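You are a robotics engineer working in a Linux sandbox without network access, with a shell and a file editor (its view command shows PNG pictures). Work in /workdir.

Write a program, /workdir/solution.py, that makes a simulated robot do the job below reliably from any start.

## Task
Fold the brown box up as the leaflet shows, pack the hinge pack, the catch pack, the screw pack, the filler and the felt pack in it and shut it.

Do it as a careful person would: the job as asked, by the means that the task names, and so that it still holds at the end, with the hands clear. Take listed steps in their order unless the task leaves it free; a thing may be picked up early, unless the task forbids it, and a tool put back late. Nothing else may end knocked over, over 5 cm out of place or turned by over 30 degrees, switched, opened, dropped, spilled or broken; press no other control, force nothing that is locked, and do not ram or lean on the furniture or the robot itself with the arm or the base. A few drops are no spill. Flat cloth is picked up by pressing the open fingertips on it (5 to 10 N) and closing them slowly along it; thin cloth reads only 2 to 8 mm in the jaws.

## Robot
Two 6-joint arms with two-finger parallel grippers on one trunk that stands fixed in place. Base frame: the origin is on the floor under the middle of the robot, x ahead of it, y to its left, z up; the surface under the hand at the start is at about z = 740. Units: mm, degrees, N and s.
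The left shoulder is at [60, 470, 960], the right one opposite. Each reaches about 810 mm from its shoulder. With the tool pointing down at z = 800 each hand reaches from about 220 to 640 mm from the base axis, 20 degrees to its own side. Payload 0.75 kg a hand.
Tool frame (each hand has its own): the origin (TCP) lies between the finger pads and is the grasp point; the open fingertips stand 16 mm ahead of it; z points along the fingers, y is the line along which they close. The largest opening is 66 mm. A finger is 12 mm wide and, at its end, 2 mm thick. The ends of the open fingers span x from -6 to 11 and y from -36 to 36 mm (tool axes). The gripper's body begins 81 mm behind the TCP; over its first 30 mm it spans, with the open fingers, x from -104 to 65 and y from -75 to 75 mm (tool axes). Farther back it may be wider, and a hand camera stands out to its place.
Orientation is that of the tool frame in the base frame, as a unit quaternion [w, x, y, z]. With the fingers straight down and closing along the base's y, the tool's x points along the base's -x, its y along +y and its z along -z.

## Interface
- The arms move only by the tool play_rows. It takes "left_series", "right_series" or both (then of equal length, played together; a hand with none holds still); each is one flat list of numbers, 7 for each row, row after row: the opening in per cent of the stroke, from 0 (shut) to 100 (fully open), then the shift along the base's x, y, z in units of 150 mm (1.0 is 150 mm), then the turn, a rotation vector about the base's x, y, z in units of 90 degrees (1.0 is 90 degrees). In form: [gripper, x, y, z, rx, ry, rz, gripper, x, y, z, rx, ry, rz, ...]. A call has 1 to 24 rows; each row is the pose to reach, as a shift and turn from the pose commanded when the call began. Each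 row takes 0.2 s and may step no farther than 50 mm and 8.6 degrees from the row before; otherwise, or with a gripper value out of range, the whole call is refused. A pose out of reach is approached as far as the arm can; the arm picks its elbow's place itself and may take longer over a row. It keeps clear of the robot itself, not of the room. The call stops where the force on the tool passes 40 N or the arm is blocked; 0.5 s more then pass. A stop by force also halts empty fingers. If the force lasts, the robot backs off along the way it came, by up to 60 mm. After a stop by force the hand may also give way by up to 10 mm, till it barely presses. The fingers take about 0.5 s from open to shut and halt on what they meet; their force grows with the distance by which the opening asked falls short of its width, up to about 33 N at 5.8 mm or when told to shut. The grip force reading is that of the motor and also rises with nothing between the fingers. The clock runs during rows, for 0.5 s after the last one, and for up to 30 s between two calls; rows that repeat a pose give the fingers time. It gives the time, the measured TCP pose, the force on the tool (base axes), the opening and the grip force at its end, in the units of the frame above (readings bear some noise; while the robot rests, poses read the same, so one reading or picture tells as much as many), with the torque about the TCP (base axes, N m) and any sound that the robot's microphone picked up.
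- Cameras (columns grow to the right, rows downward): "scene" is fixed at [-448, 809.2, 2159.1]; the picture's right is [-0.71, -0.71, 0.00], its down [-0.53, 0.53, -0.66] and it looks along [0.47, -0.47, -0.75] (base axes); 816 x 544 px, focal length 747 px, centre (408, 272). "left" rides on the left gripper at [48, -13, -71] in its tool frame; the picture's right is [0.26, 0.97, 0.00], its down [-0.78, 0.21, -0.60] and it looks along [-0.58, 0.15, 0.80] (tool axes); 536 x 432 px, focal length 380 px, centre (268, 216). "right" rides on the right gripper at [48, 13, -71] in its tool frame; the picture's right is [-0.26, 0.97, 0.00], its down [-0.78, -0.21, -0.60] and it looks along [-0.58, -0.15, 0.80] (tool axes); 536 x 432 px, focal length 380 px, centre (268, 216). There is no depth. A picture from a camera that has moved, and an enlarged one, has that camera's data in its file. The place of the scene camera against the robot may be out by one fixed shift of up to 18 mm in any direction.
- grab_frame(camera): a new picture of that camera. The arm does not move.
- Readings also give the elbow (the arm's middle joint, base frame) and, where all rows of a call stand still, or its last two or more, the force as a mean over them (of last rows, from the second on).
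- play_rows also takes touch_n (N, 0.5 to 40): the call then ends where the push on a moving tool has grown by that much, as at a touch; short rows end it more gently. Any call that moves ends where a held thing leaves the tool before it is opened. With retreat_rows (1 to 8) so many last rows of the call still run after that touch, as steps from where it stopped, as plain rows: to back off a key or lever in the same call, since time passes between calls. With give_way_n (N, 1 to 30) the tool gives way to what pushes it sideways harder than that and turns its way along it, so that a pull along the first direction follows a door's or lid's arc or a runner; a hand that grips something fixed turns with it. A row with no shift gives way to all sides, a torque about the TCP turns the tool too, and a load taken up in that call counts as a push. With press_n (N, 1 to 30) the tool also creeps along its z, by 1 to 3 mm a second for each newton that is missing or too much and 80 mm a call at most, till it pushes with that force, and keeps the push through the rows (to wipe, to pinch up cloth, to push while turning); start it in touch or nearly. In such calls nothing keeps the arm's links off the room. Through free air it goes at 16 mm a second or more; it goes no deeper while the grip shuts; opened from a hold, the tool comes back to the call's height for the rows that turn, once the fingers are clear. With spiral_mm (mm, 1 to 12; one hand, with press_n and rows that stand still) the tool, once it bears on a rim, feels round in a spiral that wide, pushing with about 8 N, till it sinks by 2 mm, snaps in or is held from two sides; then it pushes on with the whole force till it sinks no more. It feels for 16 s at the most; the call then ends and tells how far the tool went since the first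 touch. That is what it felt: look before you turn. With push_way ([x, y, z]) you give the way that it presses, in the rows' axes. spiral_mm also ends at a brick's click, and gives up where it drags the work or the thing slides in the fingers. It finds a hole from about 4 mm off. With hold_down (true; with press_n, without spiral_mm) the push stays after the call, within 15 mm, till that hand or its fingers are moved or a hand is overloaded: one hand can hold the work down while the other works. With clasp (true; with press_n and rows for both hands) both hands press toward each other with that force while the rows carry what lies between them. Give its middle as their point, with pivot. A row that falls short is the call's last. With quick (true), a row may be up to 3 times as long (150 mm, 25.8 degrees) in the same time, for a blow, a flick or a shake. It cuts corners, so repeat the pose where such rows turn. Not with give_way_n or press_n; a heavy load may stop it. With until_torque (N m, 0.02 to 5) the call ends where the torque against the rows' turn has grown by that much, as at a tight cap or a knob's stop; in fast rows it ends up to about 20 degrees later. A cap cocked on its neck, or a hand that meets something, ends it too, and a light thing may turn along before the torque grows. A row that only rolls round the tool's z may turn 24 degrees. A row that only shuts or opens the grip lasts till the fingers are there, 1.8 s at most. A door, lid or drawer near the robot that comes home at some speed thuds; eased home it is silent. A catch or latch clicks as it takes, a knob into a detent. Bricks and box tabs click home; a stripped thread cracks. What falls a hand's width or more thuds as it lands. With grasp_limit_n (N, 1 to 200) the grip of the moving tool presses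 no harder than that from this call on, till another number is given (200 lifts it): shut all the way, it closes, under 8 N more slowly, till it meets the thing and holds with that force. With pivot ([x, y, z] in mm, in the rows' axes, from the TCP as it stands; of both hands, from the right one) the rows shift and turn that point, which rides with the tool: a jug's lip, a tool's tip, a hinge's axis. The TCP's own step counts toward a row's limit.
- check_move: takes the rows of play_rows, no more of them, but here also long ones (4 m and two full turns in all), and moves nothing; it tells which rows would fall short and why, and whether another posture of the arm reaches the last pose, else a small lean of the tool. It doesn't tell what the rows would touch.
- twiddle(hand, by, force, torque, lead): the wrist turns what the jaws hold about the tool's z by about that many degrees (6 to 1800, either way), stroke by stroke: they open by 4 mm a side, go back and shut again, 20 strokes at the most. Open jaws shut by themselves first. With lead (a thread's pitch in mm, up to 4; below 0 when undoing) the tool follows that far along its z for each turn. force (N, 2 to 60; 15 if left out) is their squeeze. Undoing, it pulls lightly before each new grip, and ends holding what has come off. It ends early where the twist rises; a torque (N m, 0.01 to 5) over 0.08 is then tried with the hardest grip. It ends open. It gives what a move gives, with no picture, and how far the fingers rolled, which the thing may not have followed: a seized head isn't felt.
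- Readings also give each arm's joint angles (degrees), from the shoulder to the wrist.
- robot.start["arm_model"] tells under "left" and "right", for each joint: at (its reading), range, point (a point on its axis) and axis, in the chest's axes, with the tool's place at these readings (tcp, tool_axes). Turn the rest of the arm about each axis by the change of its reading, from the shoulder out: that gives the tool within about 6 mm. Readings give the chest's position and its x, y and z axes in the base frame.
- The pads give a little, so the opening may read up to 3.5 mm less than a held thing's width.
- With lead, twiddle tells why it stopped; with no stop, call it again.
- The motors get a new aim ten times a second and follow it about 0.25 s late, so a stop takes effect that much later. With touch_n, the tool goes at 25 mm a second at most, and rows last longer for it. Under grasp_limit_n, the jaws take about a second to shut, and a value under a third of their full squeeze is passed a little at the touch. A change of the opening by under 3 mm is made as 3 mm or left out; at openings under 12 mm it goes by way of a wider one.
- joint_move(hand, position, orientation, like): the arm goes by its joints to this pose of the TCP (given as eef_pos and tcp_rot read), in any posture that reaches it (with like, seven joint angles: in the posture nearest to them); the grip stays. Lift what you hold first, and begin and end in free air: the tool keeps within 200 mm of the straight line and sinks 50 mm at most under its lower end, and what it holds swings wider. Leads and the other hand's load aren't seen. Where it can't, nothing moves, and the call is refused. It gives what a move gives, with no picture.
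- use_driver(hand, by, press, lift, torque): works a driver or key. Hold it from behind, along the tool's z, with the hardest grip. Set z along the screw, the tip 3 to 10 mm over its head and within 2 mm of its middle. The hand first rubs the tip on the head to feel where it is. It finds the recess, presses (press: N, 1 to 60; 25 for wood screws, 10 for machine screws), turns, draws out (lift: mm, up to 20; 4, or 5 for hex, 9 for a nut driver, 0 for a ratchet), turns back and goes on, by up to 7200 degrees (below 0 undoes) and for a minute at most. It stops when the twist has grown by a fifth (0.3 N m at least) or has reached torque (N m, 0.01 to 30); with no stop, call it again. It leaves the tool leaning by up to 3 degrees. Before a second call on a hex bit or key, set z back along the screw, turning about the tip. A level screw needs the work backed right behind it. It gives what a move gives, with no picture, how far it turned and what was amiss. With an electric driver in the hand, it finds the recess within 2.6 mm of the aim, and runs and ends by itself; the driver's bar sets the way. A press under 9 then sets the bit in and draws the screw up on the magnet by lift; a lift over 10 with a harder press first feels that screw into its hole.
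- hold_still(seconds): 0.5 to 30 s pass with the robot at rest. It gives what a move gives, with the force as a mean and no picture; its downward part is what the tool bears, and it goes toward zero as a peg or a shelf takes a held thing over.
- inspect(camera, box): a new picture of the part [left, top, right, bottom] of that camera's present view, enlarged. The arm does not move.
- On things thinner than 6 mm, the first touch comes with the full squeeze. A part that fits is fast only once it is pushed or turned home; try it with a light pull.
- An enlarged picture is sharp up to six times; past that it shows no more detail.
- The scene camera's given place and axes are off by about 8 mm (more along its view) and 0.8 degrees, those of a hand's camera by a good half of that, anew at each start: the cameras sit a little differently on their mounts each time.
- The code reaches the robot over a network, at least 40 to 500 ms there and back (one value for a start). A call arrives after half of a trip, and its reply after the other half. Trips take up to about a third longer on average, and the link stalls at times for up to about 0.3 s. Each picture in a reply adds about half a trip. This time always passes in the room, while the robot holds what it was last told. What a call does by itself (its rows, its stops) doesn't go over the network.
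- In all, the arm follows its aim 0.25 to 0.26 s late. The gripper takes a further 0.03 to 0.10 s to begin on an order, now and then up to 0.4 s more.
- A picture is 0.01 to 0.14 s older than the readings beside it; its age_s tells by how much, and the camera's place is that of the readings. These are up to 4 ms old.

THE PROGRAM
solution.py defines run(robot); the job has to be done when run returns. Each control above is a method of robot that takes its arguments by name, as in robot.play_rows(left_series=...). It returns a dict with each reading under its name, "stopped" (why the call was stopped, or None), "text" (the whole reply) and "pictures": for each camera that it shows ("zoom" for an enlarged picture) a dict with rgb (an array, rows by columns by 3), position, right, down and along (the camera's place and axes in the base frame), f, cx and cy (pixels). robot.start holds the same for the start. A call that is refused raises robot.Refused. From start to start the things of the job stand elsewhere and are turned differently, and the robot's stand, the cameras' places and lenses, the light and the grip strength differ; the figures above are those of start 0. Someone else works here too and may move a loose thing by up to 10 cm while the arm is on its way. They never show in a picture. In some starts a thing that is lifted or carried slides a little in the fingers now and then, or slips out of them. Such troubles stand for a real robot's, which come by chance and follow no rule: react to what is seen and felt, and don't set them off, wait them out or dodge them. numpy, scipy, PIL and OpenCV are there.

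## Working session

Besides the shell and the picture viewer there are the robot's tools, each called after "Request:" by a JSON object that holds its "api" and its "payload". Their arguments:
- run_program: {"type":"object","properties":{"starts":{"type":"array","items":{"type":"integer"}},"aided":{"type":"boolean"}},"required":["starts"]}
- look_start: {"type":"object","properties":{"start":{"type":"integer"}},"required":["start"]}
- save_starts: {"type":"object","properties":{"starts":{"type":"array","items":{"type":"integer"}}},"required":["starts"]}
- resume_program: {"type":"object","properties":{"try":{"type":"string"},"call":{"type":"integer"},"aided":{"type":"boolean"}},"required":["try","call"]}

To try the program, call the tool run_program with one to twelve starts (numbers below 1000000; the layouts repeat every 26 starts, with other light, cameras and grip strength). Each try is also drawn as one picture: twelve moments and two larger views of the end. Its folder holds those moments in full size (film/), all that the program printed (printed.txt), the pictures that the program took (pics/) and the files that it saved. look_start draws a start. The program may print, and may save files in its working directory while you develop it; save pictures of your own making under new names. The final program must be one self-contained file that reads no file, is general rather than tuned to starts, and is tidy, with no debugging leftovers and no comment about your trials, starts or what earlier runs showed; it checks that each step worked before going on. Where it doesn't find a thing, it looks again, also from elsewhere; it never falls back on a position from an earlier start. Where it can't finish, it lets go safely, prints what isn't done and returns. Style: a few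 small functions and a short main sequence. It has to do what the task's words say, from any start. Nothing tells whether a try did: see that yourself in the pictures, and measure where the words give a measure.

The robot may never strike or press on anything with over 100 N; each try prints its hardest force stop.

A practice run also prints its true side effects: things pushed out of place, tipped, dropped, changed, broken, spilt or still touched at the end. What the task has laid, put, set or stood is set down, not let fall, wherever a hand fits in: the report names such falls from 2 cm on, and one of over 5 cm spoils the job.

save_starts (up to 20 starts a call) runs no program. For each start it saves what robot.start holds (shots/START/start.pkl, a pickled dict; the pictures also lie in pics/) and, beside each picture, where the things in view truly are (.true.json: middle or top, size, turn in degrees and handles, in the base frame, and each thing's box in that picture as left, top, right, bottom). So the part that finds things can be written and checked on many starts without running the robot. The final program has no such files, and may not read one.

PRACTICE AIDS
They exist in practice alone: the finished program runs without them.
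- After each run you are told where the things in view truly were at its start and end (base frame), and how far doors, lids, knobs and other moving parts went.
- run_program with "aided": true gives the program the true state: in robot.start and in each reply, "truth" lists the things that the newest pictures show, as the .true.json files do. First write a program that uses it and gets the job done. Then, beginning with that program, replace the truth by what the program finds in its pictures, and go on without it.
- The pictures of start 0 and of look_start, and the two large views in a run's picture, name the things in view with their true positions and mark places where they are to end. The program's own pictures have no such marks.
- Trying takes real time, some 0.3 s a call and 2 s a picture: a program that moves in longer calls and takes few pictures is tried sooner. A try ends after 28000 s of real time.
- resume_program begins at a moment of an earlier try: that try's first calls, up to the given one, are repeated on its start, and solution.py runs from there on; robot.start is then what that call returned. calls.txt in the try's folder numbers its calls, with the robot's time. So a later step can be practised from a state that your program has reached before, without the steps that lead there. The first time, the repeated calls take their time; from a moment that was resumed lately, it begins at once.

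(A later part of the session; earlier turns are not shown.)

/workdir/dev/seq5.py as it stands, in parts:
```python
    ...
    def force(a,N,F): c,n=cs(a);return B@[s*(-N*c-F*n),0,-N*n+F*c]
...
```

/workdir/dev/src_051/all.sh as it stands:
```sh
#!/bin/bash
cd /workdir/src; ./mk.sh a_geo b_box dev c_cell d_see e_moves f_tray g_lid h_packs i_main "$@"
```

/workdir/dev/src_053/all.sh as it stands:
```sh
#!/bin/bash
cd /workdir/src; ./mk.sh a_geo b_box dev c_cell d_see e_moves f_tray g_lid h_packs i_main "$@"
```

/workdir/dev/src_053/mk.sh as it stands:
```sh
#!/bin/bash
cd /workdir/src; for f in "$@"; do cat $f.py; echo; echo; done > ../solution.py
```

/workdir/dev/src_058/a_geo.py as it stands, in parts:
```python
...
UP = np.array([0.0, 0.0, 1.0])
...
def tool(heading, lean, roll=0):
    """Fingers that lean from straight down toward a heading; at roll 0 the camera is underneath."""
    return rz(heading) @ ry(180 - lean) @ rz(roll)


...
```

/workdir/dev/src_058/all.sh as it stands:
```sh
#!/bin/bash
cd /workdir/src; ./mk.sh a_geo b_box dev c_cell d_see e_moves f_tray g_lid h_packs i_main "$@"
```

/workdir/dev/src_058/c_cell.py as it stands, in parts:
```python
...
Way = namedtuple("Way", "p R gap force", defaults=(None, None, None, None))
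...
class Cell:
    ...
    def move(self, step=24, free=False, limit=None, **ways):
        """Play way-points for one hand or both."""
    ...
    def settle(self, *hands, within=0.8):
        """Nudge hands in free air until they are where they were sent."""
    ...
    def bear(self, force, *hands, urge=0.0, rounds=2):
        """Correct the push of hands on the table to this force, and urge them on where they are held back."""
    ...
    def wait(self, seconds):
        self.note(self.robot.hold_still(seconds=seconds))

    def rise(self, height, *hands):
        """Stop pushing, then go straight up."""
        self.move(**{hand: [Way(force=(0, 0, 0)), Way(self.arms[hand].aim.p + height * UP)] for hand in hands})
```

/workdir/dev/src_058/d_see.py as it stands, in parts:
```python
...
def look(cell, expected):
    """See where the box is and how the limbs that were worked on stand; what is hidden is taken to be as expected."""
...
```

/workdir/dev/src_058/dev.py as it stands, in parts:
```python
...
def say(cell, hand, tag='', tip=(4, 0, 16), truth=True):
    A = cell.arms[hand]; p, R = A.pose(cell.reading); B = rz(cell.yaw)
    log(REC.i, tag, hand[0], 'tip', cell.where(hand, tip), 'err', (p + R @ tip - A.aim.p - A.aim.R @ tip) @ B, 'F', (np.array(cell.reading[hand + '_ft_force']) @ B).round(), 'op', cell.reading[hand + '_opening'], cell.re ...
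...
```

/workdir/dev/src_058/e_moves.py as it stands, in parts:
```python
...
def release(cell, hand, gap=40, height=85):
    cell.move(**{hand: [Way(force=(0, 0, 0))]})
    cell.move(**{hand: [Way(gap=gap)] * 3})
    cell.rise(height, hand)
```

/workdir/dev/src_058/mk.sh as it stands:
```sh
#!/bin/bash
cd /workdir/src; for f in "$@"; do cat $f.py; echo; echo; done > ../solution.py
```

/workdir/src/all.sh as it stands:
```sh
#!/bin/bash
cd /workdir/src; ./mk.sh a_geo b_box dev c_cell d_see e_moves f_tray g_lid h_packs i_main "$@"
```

```bash
cd /workdir/src; cat t8.py; cat t7.py; cat lib.py | head -60; tail -25 ../runs/058_start28/log.txt | cut -c1-200; tail -5 ../runs/058_start28/calls.txt | cut -c1-200
```

```text
RESUME = ('055_start19', 117)
def fold_tray(cell): raise Trouble('end')
RESUME = ('051_start9', 408)
def attempt0(cell, what, action, *a, **k):
    if what.startswith('roll'):
        try: action(cell)
        except Trouble as t: log('TROUBLE', t); let_go(cell)
        look(cell, k['expect']); raise Trouble('end')
    attempt1(cell, what, action, *a, **k)
attempt1, attempt = attempt, attempt0
"""loads the sources for offline work"""
import pickle,json,time,sys
for f in 'a_geo b_box dev c_cell d_see e_moves f_tray g_lid h_packs i_main'.split(): exec(compile(open(f'/workdir/src/{f}.py').read(),f,'exec'))
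np.set_printoptions(suppress=True,precision=2,linewidth=200)
def pics(run):
    out=[]
    with open(f'/workdir/runs/{run}/rec.pkl','rb') as f:
        start=last=pickle.load(f)
        while True:
            try: n,k,r=pickle.load(f)
            except EOFError: break
            if isinstance(r,str): continue
            if n=='grab_frame' and k['camera'] in SIDE: out.append((k['camera'],last,r['pictures'][k['camera']],{t['name']:t for t in r.get('truth') or []}))
            elif 'left_eef_pos' in r: last=r
    class Robot: pass
    R=Robot();R.start=start
    return Cell(R),out
def views(cell,P): return [View(cell.arms[h],r,p) for h,r,p,t in P]
def sheet(ims,cols,scale=1,path='/tmp/a.png'):
    ims=[cv2.resize(i,None,fx=scale,fy=scale,interpolation=cv2.INTER_AREA) for i in ims];ims+=[0*ims[0]]*(-len(ims)%cols)
    cv2.imwrite(path,np.vstack([np.hstack(ims[i:i+cols]) for i in range(0,len(ims),cols)])[...,::-1])
def cal48(n):
    cell,P=pics(f'048_start{n}');cell.centre,cell.yaw,A=pickle.load(open('/workdir/dev/cal48.pkl','rb'))[n]
    for h,a in cell.arms.items(): a.offset,a.shift,a.lens=A[h]
    T={t['name']:t for t in cell.robot.start['truth']}
    for p in P: T.update(p[3])
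    b=T['brown box'];G=rz(cell.yaw-b['yaw']+180)
    return cell,P,{k:((G@(np.array(T[k]['centre'])-b['centre'])+cell.centre)[:2],T[k]['yaw']+rotvec(G)[2]) for k in PACKS}
def rep(f,*pairs):
    f='/workdir/src/'+f;s=open(f).read()
    for a,b in pairs:
        assert a in s,(f,a); s=s.replace(a,b)
    open(f,'w').write(s)
def looks(run):
    """replays a run offline up to its end and gives, for each fit_box call, (call, cell before, views, truth, result)"""
    import os,copy
    sys.path.insert(0,'/workdir/src');from rd import load
    start,C=load(run);g={};exec(compile(open(f'/workdir/runs/{run}/solution.py').read(),'s','exec'),g)
    class R:
        Refused=type('Refused',(Exception,),{})
        def __init__(s): s.start=start;s.i=0;s.truth=start.get('truth');s.raw=[]
        def __getattr__(s,n):
            def call(**k):
                if s.i>=len(C): raise SystemExit
                s.i+=1;r=C[s.i-1][2]
                if isinstance(r,str): raise s.Refused(r)
                s.truth=r.get('truth') or s.truth;return r
            return call
    robot=R();g['Rec']=lambda *a:robot;g['REC']=robot;g['log']=g['print']=lambda *a:None;out=[];V=g['View'].__init__;F=g['fit_box'];raw=[]
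    def init(s,arm,reading,picture):
        V(s,arm,reading,picture);s.raw=(arm.hand,reading,picture);raw.append((robot.i,*s.raw,(arm.offset,arm.shift,arm.lens),{t['name']:t for t in robot.truth or []}))
    def fit(cell,views,*a):
        before=(cell.centre,cell.yaw,dict(cell.angles));u=F(cell,views,*a)
        out.append(dict(call=robot.i,args=a,before=before,after=(cell.centre,cell.yaw,dict(cell.angles)),u=u,raw=[v.raw for v in views],cal={h:(a.offset,a.shift,a.lens) for h,a in cell.arms.items()},truth={t['name']:t for t in robot.truth or []},mirror=isinstance(cell.robot,g['Mirror'])));return u
    g['View'].__init__=init;g['fit_box']=fit
    try: g['run'](robot)
    except SystemExit: pass
    return out,raw
def cached(run):
    import os;f=f'/tmp/looks_{run}.pkl'
828 stroke r tip [   0.2 -289.1  133.2] err [ 0.2 -0.9  1. ] F [ 3. -1. -2.] op 0.0 26.1 [390.0, 3.0] -180.0 t0 top=80 front=90 flap=62 inner=99 ear++=90 ear-+=90 lid=5 wing+=99 wing-=97
829 stroke r tip [   2.5 -245.2  171.4] err [ 2.5 -1.  -0.1] F [ 0. -1. -2.] op 0.0 26.0 [390.0, 3.0] -180.0 t0 top=80 front=90 inner=99 flap=62 ear++=90 ear-+=90 lid=5 wing+=99 wing-=97
830 stroke r tip [   0.4 -192.   192.5] err [ 0.4 -1.8  0.7] F [-1.  0. -2.] op 0.0 25.5 [390.0, 2.0] -180.0 t0 top=80 front=90 inner=99 flap=62 lid=6 ear++=90 ear-+=90 wing+=99 wing-=97
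831 stroke r tip [   1.9 -155.8  159.6] err [ 1.9 -3.4  1.1] F [-3. -1.  0.] op 0.0 26.3 [390.0, 2.0] -180.0 t0 top=80 front=90 inner=99 lid=6 ear++=90 ear-+=90 flap=62 wing+=99 wing-=97
832 stroke r tip [   1.4 -139.6  104.7] err [ 1.4 -3.5 -3.3] F [-2. -2.  2.] op 0.0 25.6 [390.0, 2.0] -180.0 t0 top=80 front=90 inner=99 lid=6 ear++=90 ear-+=90 back=67 wing+=99 wing-=97
833 astride r tip [   0.3 -153.3   75.5] err [ 0.3 -0.6  0.4] F [ 1. -1.  1.] op 65.7 0.0 [390.0, 2.0] -180.0 t0 top=80 front=90 inner=99 lid=6 ear++=90 back=68 ear-+=90 ear+-=89 wing+=99
834 astride r tip [   0.4 -153.6   74.5] err [ 0.4 -0.9 -0.6] F [ 0. -1.  1.] op 65.7 0.1 [390.0, 2.0] -180.0 t0 top=80 front=90 inner=99 lid=6 ear++=90 back=68 ear-+=90 ear+-=89 ear--=88
835 astride r tip [   0.4 -130.7   78.7] err [ 0.4 -2.2 -1.8] F [-1. -3.  0.] op 65.7 0.1 [390.0, 2.0] -180.0 t0 top=80 front=90 inner=99 back=80 lid=6 ear++=90 ear-+=90 ear+-=89 ear--=89
836 astride r tip [   1.1 -108.3   79.9] err [ 1.1 -2.1  0.3] F [-2. -4.  3.] op 65.7 0.2 [390.0, 2.0] -180.0 t0 top=80 front=90 inner=99 back=90 lid=9 ear++=90 ear-+=90 ear+-=90 ear--=90
837 astride r tip [  3.8 -95.   74.6] err [ 3.8 -2.6 -0. ] F [-3. -5.  3.] op 65.7 0.1 [390.0, 2.0] -180.0 t0 top=80 front=90 inner=99 back=90 ear++=90 lid=24 ear-+=90 ear+-=90 ear--=90
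838 astride 40 r tip [  3.4 -88.8  71.7] err [ 3.4 -1.7  0.5] F [ 0. -5. -2.] op 65.4 0.0 [390.0, 3.0] -180.0 t0 top=80 front=90 inner=99 back=90 ear++=90 lid=34 ear-+=90 ear+-=90 ear--=90
839 astride 50 r tip [  3.  -85.3  69.5] err [ 3.  -1.7  2.1] F [ 1. -4. -1.] op 65.5 0.0 [390.0, 3.0] -180.0 t0 top=80 front=90 inner=99 back=90 ear++=90 lid=44 ear-+=90 ear+-=90 ear--=90
840 astride 58 r tip [  3.2 -82.4  67.3] err [ 3.2 -1.2  3.5] F [-1. -4.  0.] op 65.5 0.1 [390.0, 3.0] -180.0 t0 top=80 front=90 inner=99 back=90 ear++=90 lid=52 ear+-=90 ear-+=90 ear--=90
841 astride 65 r tip [  3.3 -78.3  63.7] err [3.3 1.2 3.6] F [-3. -4.  2.] op 65.7 0.0 [390.0, 3.0] -180.0 t0 top=80 front=90 inner=99 back=90 ear++=90 lid=59 ear+-=90 ear-+=90 ear--=90
843 over l tip [ -2.2  29.5 178.7] err [-2.2  0.5 -0.5] F [-3.  5. -2.] op 44.6 0.1 [390.0, 4.0] -180.0 t0 back=90 flap=62 lid=61 ear+-=90 ear--=90 wing+=99 wing-=97 side+=90 top=80
844 on lid l tip [  0.2  46.5 127.4] err [0.2 1.7 2.5] F [ 2. -4.  2.] op 44.7 0.2 [390.0, 4.0] -180.0 t0 flap=64 back=90 lid=65 ear+-=90 top=80 ear--=90 inner=99 front=90 wing+=99
845 flap 67 l tip [  0.4  42.4 124.9] err [0.4 1.  4.5] F [ 4. -2.  1.] op 44.9 0.8 [390.0, 4.0] -180.0 t0 flap=78 back=88 lid=68 ear+-=90 top=80 ear--=89 inner=99 front=90 wing+=99
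846 flap 68 l tip [  0.4  38.4 120.8] err [0.4 0.3 5. ] F [ 3. -0.  1.] op 45.1 2.2 [390.0, 4.0] -180.0 t0 flap=93 back=86 lid=71 ear+-=89 top=80 ear--=89 inner=99 front=90 wing+=99
847 flap 69 l tip [  0.5  34.6 117.1] err [0.5 0.2 5.6] F [2. 1. 1.] op 45.2 2.6 [390.0, 4.0] -180.0 t0 flap=108 back=86 lid=73 ear+-=89 top=80 ear--=89 inner=99 front=90 wing+=99
848 flap 75 l tip [  1.2  38.8 101.5] err [ 1.2 -0.8  4.6] F [3. 1. 1.] op 45.2 2.8 [390.0, 3.0] -180.0 t0 flap=114 back=86 top=80 lid=78 ear+-=89 inner=99 front=90 ear--=89 ear++=90
849 flap 82 l tip [ 0.5 44.7 84.7] err [ 0.5 -0.   5.3] F [ 5.  1. -1.] op 45.1 1.7 [390.0, 3.0] -180.0 t0 flap=109 top=80 back=87 inner=99 front=90 ear+-=89 lid=84 ear++=90 ear--=89
850 let go l tip [-0.3 45.  80.7] err [-0.3 -0.7  1.1] F [-3.  3.  2.] op 66.0 0.0 [390.0, 4.0] -180.0 t0 flap=92 top=80 back=88 inner=99 front=90 ear+-=90 lid=84 ear++=90 ear--=89
852 home l tip [-2.8 49.1 52.5] err [-2.8  1.3 -3.6] F [-0.  0.  8.] op 66.0 0.0 [390.0, 4.0] -180.0 t0 top=80 inner=99 flap=86 front=90 back=88 ear+-=90 ear++=90 lid=94 ear-+=90
854 off l tip [  0.2  82.8 119. ] err [0.2 1.2 5.9] F [ 1. -0. -1.] op 66.0 0.1 [390.0, 4.0] -180.0 t0 top=80 back=88 inner=99 front=90 flap=86 ear+-=90 lid=94 ear--=90 ear++=90
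860 LOOK 1800 0.02 [389.2  -1. ] 0.0 front=92 top=90 inner=90 back=92 lid=90 flap=90 side+=92 wing+=100 ear++=88 ear+-=88 side-=92 wing-=102 ear-+=88 ear--=88 | true [390.0, 4.0] -180.0 t0 top=80 back
856 1796.3 s play_rows
857 1797.7 s hold_still
858 1798.1 s grab_frame
859 1799.8 s hold_still
860 1800.2 s grab_frame
```

```bash
cd /workdir/src; cat > t8.py <<'E'
RESUME = ('058_start28', 454)
def press_tabs(cell):
    at = lambda x, y, z, **more: cell.at((x, y, z), tool(20, 43, -90), **more)
    cell.move(limit=13, left=[Way(force=-4 * UP)] * 3)
    cell.rise(110, "right")
    cell.move(right=[at(-84, -20, 120)])
    cell.move(free=True, right=[at(-89, 80, 100), at(-74, 97, 68)])
    cell.settle("right")
    cell.move(4, right=[at(-74, 97, 58, force=-3 * UP), Way(force=-20 * UP)])
    for push in range(24, 49, 4):
        if not cell.clicked and cell.reading["right_ft_force"][2] < 32:
            cell.move(right=[Way(force=-push * UP)] * 2)
            say(cell, 'right', f'pressed {push}')  #dev
    for gap in (0, 20):
        cell.move(limit=200, left=[Way(gap=gap)] * 4)
        say(cell, 'left', 'squeezed')  #dev
    for push in range(24, 49, 4):
        if -push < cell.arms["right"].aim.force[2] and cell.reading["right_ft_force"][2] < 30:
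            cell.move(right=[Way(force=-push * UP)] * 2)
            say(cell, 'right', f'set {push}')  #dev
    cell.wait(10)
    say(cell, 'right', f'waited')  #dev
    cell.move(left=[Way(gap=0)] * 4)
    say(cell, 'left', 'squeezed')  #dev
    cell.move(4, right=[Way(force=(0, 0, 0)), at(-78, 97, 68)])
    say(cell, 'right', f'off')  #dev
    cell.move(right=[Way(gap=14)] * 3 + [at(-105, 85, 95), at(-80, -60, 130)])
    release(cell, "left")
    say(cell, 'right', f'off')  #dev
shut0 = shut_the_box
def shut_the_box(cell):
    shut0(cell)
    R = tool(-90, 0)
    cell.move(free=True, left=[cell.at((0, 100, 130), R, gap=0), cell.at((0, 100, 68), R)])
    cell.settle("left")
    cell.move(4, left=[cell.at((0, 100, 57), R, force=-3 * UP), Way(force=-20 * UP)])
    say(cell, 'left', 'rim')
    cell.bear(28, "left", rounds=3)
    cell.wait(10)
    say(cell, 'left', 'rim')
    cell.rise(80, "left")
    say(cell, 'left', 'rim off')
    for _ in range(3):
        look(cell, {}); cell.wait(20); say(cell, 'left', 'later')
E
./all.sh t8
```

```text
(no output)
```

Request:
{"api": "resume_program", "payload": {"try": "058_start28", "call": 454, "aided": true}}

```text
start 28: the program ran to its end; ended at 1874 s after 386 calls; force stops 0; side effects: none; picture: runs/059_start28/film.png
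truly, at the start (base frame, mm): brown box middle [468.0, 38.0, 741.0], turned 156.0 degrees; hinge pack middle [289.0, 433.0, 750.0], turned 8.0 degrees; brown box inside top [467.0, 36.0, 743.0], turned 156.0 degrees; catch pack middle [321.0, -406.0, 750.0], turned 109.0 degrees; screw pack middle [565.0, 418.0, 750.0], turned -169.0 degrees; filler middle [578.0, -290.0, 750.0], turned -135.0 degrees; felt pack middle [665.0, -335.0, 749.0], turned -153.0 degrees; brown box lid middle [364.0, -191.0, 741.0], turned to 0.0 degrees (shut 90.0, open 0.0); brown box right lid wing middle [255.0, -145.0, 741.0], turned to 0.0 degrees (shut 90.0, open 0.0); brown box back wall middle [415.0, -79.0, 741.0], turned to -0.0 degrees (shut 90.0, open 0.0); brown box right back ear middle [299.0, -25.0, 741.0], turned to 0.0 degrees (shut 90.0, open 0.0); brown box right front ear middle [404.0, 207.0, 741.0], turned to -0.0 degrees (shut 90.0, open 0.0); brown box right side middle [351.0, 91.0, 741.0], turned to 0.0 degrees (shut 90.0, open 0.0); brown box lid flap middle [315.0, -299.0, 741.0], turned to 0.0 degrees (shut 90.0, open 0.0); brown box left lid wing middle [470.0, -243.0, 741.0], turned to 0.0 degrees (shut 90.0, open 0.0); brown box left back ear middle [532.0, -131.0, 741.0], turned to 0.0 degrees (shut 90.0, open 0.0)
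truly, at the end (base frame, mm): brown box wall top middle [391.0, 107.0, 795.0], turned to 89.5 degrees (shut 90.0, open 0.0); brown box front wall middle [391.0, 110.0, 768.0], turned to 89.5 degrees (shut 90.0, open 0.0); brown box inner wall middle [391.0, 103.0, 768.0], turned to 91.0 degrees (shut 90.0, open 0.0); brown box back wall middle [395.0, -94.0, 768.0], turned to 89.2 degrees (shut 90.0, open 0.0); brown box lid middle [393.0, 2.0, 791.0], turned to 92.7 degrees (shut 90.0, open 0.0); brown box left side middle [494.0, 10.0, 768.0], turned to 89.8 degrees (shut 90.0, open 0.0)
truly, parts that move: brown box lid turns from 90 (shut) to 0 (open) degrees: 0 at the start, -2.3 to 92.7 on the way, 92.7 at the end; brown box right lid wing turns from 90 (shut) to 0 (open) degrees: 0 at the start, 0 to 161.9 on the way, 96.8 at the end; brown box back wall turns from 90 (shut) to 0 (open) degrees: -0 at the start, -0.6 to 90.5 on the way, 89.2 at the end; brown box right back ear turns from 90 (shut) to 0 (open) degrees: 0 at the start, -50.6 to 138.4 on the way, 89.6 at the end; brown box right front ear turns from 90 (shut) to 0 (open) degrees: -0 at the start, -50.7 to 147.3 on the way, 89.6 at the end; brown box right side turns from 90 (shut) to 0 (open) degrees: 0 at the start, 0 to 152.4 on the way, 88.9 at the end; brown box lid flap turns from 90 (shut) to 0 (open) degrees: 0 at the start, -8.3 to 119.8 on the way, 85.9 at the end; brown box left lid wing turns from 90 (shut) to 0 (open) degrees: 0 at the start, 0 to 164.3 on the way, 98.2 at the end
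While trying to move the filler aside: stopped in row 3 (right hand): the held thing left the tool; the commanded pose is now the measured one
```

```bash
cd /workdir/runs; grep -E "pressed|squeezed|set |waited|upright|click|RESUMED|DIFFERS|STEP (raise|shut|roll|pack the hinge)|LOOK|home|off |rim|later" 059_start28/log.txt | awk '/STEP roll/{p=1} p' | sed -E 's/ear[+-][+-]=[0-9]+ *//g; s/side[+-]=[0-9]+ *//g; s/LOOK.*\| true/LOOK/; s/\[[0-9. ,-]*\] -?[0-9.]+ t[0-9]+//; s/err \[[^]]*\]//; s/ +/ /g' | cut -c1-170
```

```text
414 STEP roll the front wall
444 upright l tip [ -1.6 100.2 6.9] F [ 6. -6. -6.] op 8.1 33.2 front=90 inner=112 top=68 
453 pressed 24 r tip [-73.4 97.8 59. ] F [ 1. 0. 18.] op 0.0 25.2 front=90 inner=104 top=77 
RESUMED
ODD 962.2 ['heard: click, click']
454 pressed 28 r tip [-73.6 97.8 58.6] F [ 0. 4. 23.] op 0.0 25.7 front=90 inner=100 top=80 
455 squeezed l tip [ -1.6 100.6 10.9] F [ 1. -0. -5.] op 8.2 33.2 front=90 inner=98 top=82 
456 squeezed l tip [ -1.6 100.2 11.2] F [ 0. -1. 0.] op 20.2 0.1 front=90 inner=95 top=84 
457 set 32 r tip [-74.3 96.6 57.2] F [ 0. 4. 24.] op 0.0 25.8 front=90 inner=94 top=85 
458 set 36 r tip [-74.3 96.5 57. ] F [ 1. 2. 27.] op 0.0 25.9 front=90 inner=90 top=89 
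459 set 40 r tip [-74.3 96.2 56.9] F [ 0. 1. 31.] op 0.0 25.8 front=90 inner=90 top=89 
460 waited r tip [-74.4 95.9 56.9] F [ 1. 2. 29.] op 0.0 25.9 inner=90 front=90 top=89 
461 squeezed l tip [-0.6 99.1 14.1] F [ 1. -1. 0.] op 8.3 32.9 front=90 inner=90 top=90 
462 off r tip [-78.1 97.2 70.8] F [ 2. 5. -2.] op 0.0 26.0 front=90 inner=90 top=91 
466 off r tip [-80.5 -60.9 131.6] F [ 1. 3. -1.] op 14.0 0.0 top=90 inner=90 front=90 
471 LOOK top=90 front=90 inner=90
484 LOOK top=89 front=90 inner=91 
484 STEP raise the lid
531 LOOK flap=1 lid=-1 top=87 front=90 inner=92 
546 LOOK top=86 front=90 inner=93 flap=1 lid=-2
579 LOOK top=86 front=90 inner=93 flap=1 wing-=97
594 LOOK top=86 front=90 inner=94 flap=1 wing-=97
626 LOOK top=86 front=90 inner=94 flap=1 wing+=98
654 LOOK top=86 front=90 inner=94 flap=61 wing+=98
669 LOOK flap=61 wing+=98 wing-=97 lid=-2 top=85 front=90 inner=94 back=2 
669 STEP pack the hinge pack
687 LOOK flap=61 wing+=98 wing-=97 lid=-2 top=85 front=90 inner=94 back=2 
705 LOOK flap=61 wing+=98 wing-=97 lid=-2 top=85 front=90 inner=94 back=2 
725 LOOK flap=61 wing+=98 wing-=97 lid=-2 top=85 front=90 inner=94 back=2
745 LOOK flap=61 wing+=98 wing-=97 lid=-2 top=85 front=90 back=2 inner=94 
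765 LOOK flap=61 wing+=98 wing-=97 lid=-2 top=85 front=90 inner=94 back=2 
765 STEP shut the box
806 home l tip [-0.4 49.1 52.9] F [-2. 0. 5.] op 66.0 0.1 top=83 inner=96 flap=89 front=90 back=90 lid=92 
808 off l tip [ -0.4 82.8 113.5] F [-0. 1. -2.] op 65.9 0.0 top=83 back=90 inner=96 front=90 flap=88 lid=92 
814 LOOK top=83 front=90 inner=96 flap=88 back=90 
819 rim l tip [ 0.3 100. 58. ] F [-0. -0. 17.] op 0.0 26.1 top=88 inner=93 front=90 flap=86 lid=92 wing+=98 wing-=97
821 rim l tip [ 0.5 100.2 57.7] F [ 1. -1. 27.] op 0.0 25.4 top=89 inner=91 front=90 flap=86 lid=93 wing+=98 wing-=97
822 rim off l tip [ -0.4 100.6 139. ] F [-0. 0. -3.] op 0.0 26.2 top=90 inner=91 front=90 flap=86 lid=93 wing+=98 wing-=97
827 LOOK top=90 front=90 inner=91 flap=86 back=89 
828 later l tip [ 13.6 331.7 299.3] F [ 0. -1. 0.] op 65.9 0.1 top=90 front=90 inner=91 flap=86 back=89 
833 LOOK top=90 front=90 inner=91 flap=86 back=89 
834 later l tip [ 12.5 332.8 301.2] F [ 0. -0. 0.] op 65.9 0.0 top=90 front=90 inner=91 back=89 flap=86 
839 LOOK top=90 front=90 inner=91 back=89 flap=86 
840 later l tip [ 13.4 332.2 302.2] F [-0. 0. 0.] op 65.9 0.0 top=90 front=90 inner=91 back=89 flap=86 
```

```bash
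cd /workdir/runs; for d in 058_start* 055_start*; do echo "$d $(grep ' up 90' $d/log.txt | sed -E 's/.*op ([0-9.]+) ([0-9.]+).*back=([0-9]+).*/\1 \2 back \3/' | cut -c1-60| tr '\n' ';') $(grep ' pressed ' $d/log.txt | tail -1| sed -E 's/.*(pressed [0-9]+).*F (\[[^]]*\]).*/\1 \2/') $(grep -c 'out of reach' $d/log.txt) $(grep LOOK $d/log.txt | tail -1 | cut -d' ' -f3,4)"; done; cd ../src; awk 'length>120 && !/#dev/{print FILENAME": "FNR": "length}' a_geo.py b_box.py c_cell.py d_see.py e_moves.py f_tray.py g_lid.py h_packs.py i_main.py | wc -l; cat fake.py
```

```text
058_start27 1.9 31.0 back 86; pressed 24 [-3. -6. 20.] 0 1604 0.01
058_start28 2.0 33.0 back 87; pressed 28 [ 0.  4. 23.] 0 1800 0.02
058_start30 1.9 32.8 back 86; pressed 32 [-1.  3. 26.] 0 1239 0.01
058_start32 2.1 23.9 back 87; pressed 24 [ 0. -1. 21.] 0 1511 0.01
058_start33 1.9 28.2 back 86;  0 1308 0.01
058_start36 2.3 22.8 back 86;  0 1560 0.02
058_start38 2.0 26.8 back 87;  0 1502 0.01
058_start39 2.0 33.2 back 87; pressed 28 [-3. -2. 26.] 0 1516 0.0
058_start40 2.0 31.9 back 85;  0 1527 0.02
058_start45 2.0 24.7 back 87; pressed 24 [ 1. -1. 19.] 0 1699 0.01
058_start55 2.0 30.7 back 87;  0 1623 0.02
058_start60 2.2 21.0 back 87;  0 1550 0.02
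055_start11 2.0 33.6 back 87; pressed 28 [ 1.  1. 24.] 0 1634 0.01
055_start15 1.9 32.2 back 88; pressed 24 [-0. -1. 19.] 0 1461 0.01
055_start16 2.1 25.2 back 84;  0 1415 0.01
055_start17 2.0 31.7 back 86; pressed 28 [ 1.  0. 23.] 0 1248 0.02
055_start18 1.9 24.4 back 86;  0 1449 0.03
055_start19   3 
055_start26 1.9 33.3 back 88; pressed 28 [ 1.  2. 25.] 0 1426 0.01
055_start29 1.9 25.7 back 87; pressed 24 [-2. -2. 19.] 0 1768 0.02
055_start34   0 813 0.02
055_start5 2.0 23.3 back 87;  0 1530 0.02
055_start9 2.1 19.8 back 86;  0 1476 0.01
19
"""Kinematic stand-in for the robot: catches reach errors, near collisions and typos before a real try."""
import sys,pickle,json,inspect,numpy as np
sys.path.insert(0,'/workdir/dev')
from geom import hand_parts,poly_dist,cKDTree,Rot,nearest,margin,inverse,SIDE
class Fake:
    class Refused(Exception): pass
    def __init__(s,n,g):
        s.start=pickle.load(open(f'/workdir/shots/{n}/start.pkl','rb'));s.start['truth']=json.load(open(f'/workdir/shots/{n}/pics/000_scene.true.json'))['things'];s.G=g;g['FAKE']=s
        s.P={h:(np.array(s.start[h+'_eef_pos']),Rot.from_quat(np.roll(s.start[h+'_tcp_rot'],-1)).as_matrix()) for h in SIDE};s.t=0;s.g={h:100 for h in SIDE};s.q={h:inverse(h,*s.P[h]) for h in SIDE};s.n=0
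    def reply(s):
        r=dict(s.start,text='clock',clock=s.t,pictures={},stopped=None);s.n+=1
        for h,(p,R) in s.P.items():
            sag,play=s.G['sag_and_play'](h,s.q[h]);q=s.q[h]+sag;p,R=s.G['forward'](h,q)
            r[h+'_eef_pos']=list(p);r[h+'_tcp_rot']=list(np.roll(Rot.from_matrix(R).as_quat(),1));r[h+'_joint angles']=list(np.insert(q,2,0));r[h+'_opening']=s.g[h]*.66
        return r
    def play_rows(s,left_series=None,right_series=None,**k):
        for h,x in(('left',left_series),('right',right_series)):
            if not x: continue
            x=np.reshape(x,(-1,7));p0,R0=s.P[h];assert len(x)<=24
            for r in x:
                p,R=p0+150*r[1:4],Rot.from_rotvec(r[4:]*np.pi/2).as_matrix()@R0;pp,RR=s.P[h]
                assert np.linalg.norm(p-pp)<=50 and np.degrees(Rot.from_matrix(R@RR.T).magnitude())<=8.6,'row too long';assert 0<=r[0]<=100
                q=nearest(h,p,R,s.q[h])
                if q is None or np.abs(q-s.q[h]).max()>25: print('JOINTS',s.n,h,s.q[h],q)
                s.P[h]=(p,R);s.g[h]=r[0];s.q[h]=s.q[h] if q is None else q
        s.t+=.2*len(left_series or right_series)/7+.7;return s.reply()
    def joint_move(s,hand,position,orientation,like=None):
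        s.P[hand]=(np.array(position),Rot.from_quat(np.roll(orientation,-1)).as_matrix());s.q[hand]=nearest(hand,*s.P[hand],np.delete(like,2));s.t+=3;return s.reply()
    def hold_still(s,seconds): s.t+=seconds;return s.reply()
    def grab_frame(s,camera): return dict(s.reply(),pictures={camera:s.start['pictures'].get(camera)})
    def inspect(s,camera,box): return s.grab_frame(camera)
    def check(s,c,rows):
        if len(sys.argv)>2 and not any(f.function in sys.argv[2:] for f in inspect.stack()): return
        low={};G=s.G;tag='/'.join(f'{f.function}:{f.lineno}' for f in inspect.stack()[2:6][::-1] if f.function not in('move','against','<module>','run','attempt','fold','<listcomp>'))
        def note(k,v): low[k]=min(low.get(k,1e9),v)
        n=max(map(len,rows.values()));q={h:c.arms[h].q for h in SIDE};B=G['rz'](c.yaw);fr={k:G['panel_frame'](k,c.angles) for k in G['PANELS']}
        for i in list(range(0,n-1,2))+[n-1]:
            parts={}
            for h in SIDE:
                p,R,g,f=rows[h][min(i,len(rows[h])-1)] if h in rows else c.arms[h].aim
                qq=nearest(h,p-c.arms[h].shift,R,q[h])
                if qq is None: print('UNREACHABLE',tag,h,p,inverse(h,p,R));continue
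                q[h]=qq;parts[h]=hand_parts(h,p,R,g,qq)
                if h not in rows: continue
                note(h[0]+' joints',margin(qq));note(h[0]+' sing',abs(qq[4]));note(h[0]+' reach',(605-np.linalg.norm(p-200*R[:,2]-G['shoulder'](h)))/2)
                for k,P in parts[h].items():
                    note(f'{h[0]} {k} platform',np.hypot(np.maximum(P[:,0]-170,0),np.maximum(P[:,2]-833,0)).min()-10)
                    if k in('f+','f-'): continue
                    note(f'{h[0]} {k} table',P[:,2].min()-740)
                    for nme,(Rp,t) in fr.items(): note(f'{h[0]} {k} {nme}',poly_dist(((P-c.centre)@B-t)@Rp,G['PANELS'][nme].outline).min())
            if len(parts)==2:
                T=cKDTree(np.vstack(list(parts['left'].values())));note('hands',T.query(np.vstack(list(parts['right'].values())))[0].min()-15)
        bad={k:round(v) for k,v in low.items() if v<8}
        if bad: print(s.n,tag,bad)
if __name__=='__main__':
    g={};exec(compile(open('/workdir/solution.py').read(),'solution.py','exec'),g);f=Fake(int(sys.argv[1]),g)
    T={t['name']:t for t in f.start['truth']};mir=[1]
    def fit_arms(cell,V):
        m=-1 if isinstance(cell.robot,g['Mirror']) else 1;mir[0]=m;b=T['brown box'];cell.centre=np.array([b['centre'][0],m*b['centre'][1],740]);cell.yaw=g['wrap'](b['yaw']-180 if m>0 else -b['yaw']);f.cell=cell;return True
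    def spot(view):
        return {name:f.cell.packs.get(name,np.array([T[name]['centre'][0],mir[0]*T[name]['centre'][1],mir[0]*T[name]['yaw']])) for name in g['PACKS']}
    g.update(in_shade=lambda c,e:False,fit_arms=fit_arms,spot_packs=spot,fit_box=lambda c,V,k:0,picture=lambda c,h:c.wait(.5))
    import os;os.makedirs('/tmp/fk',exist_ok=True);os.chdir('/tmp/fk');g['run'](f);print('fake ok',f.t,f.n)
```

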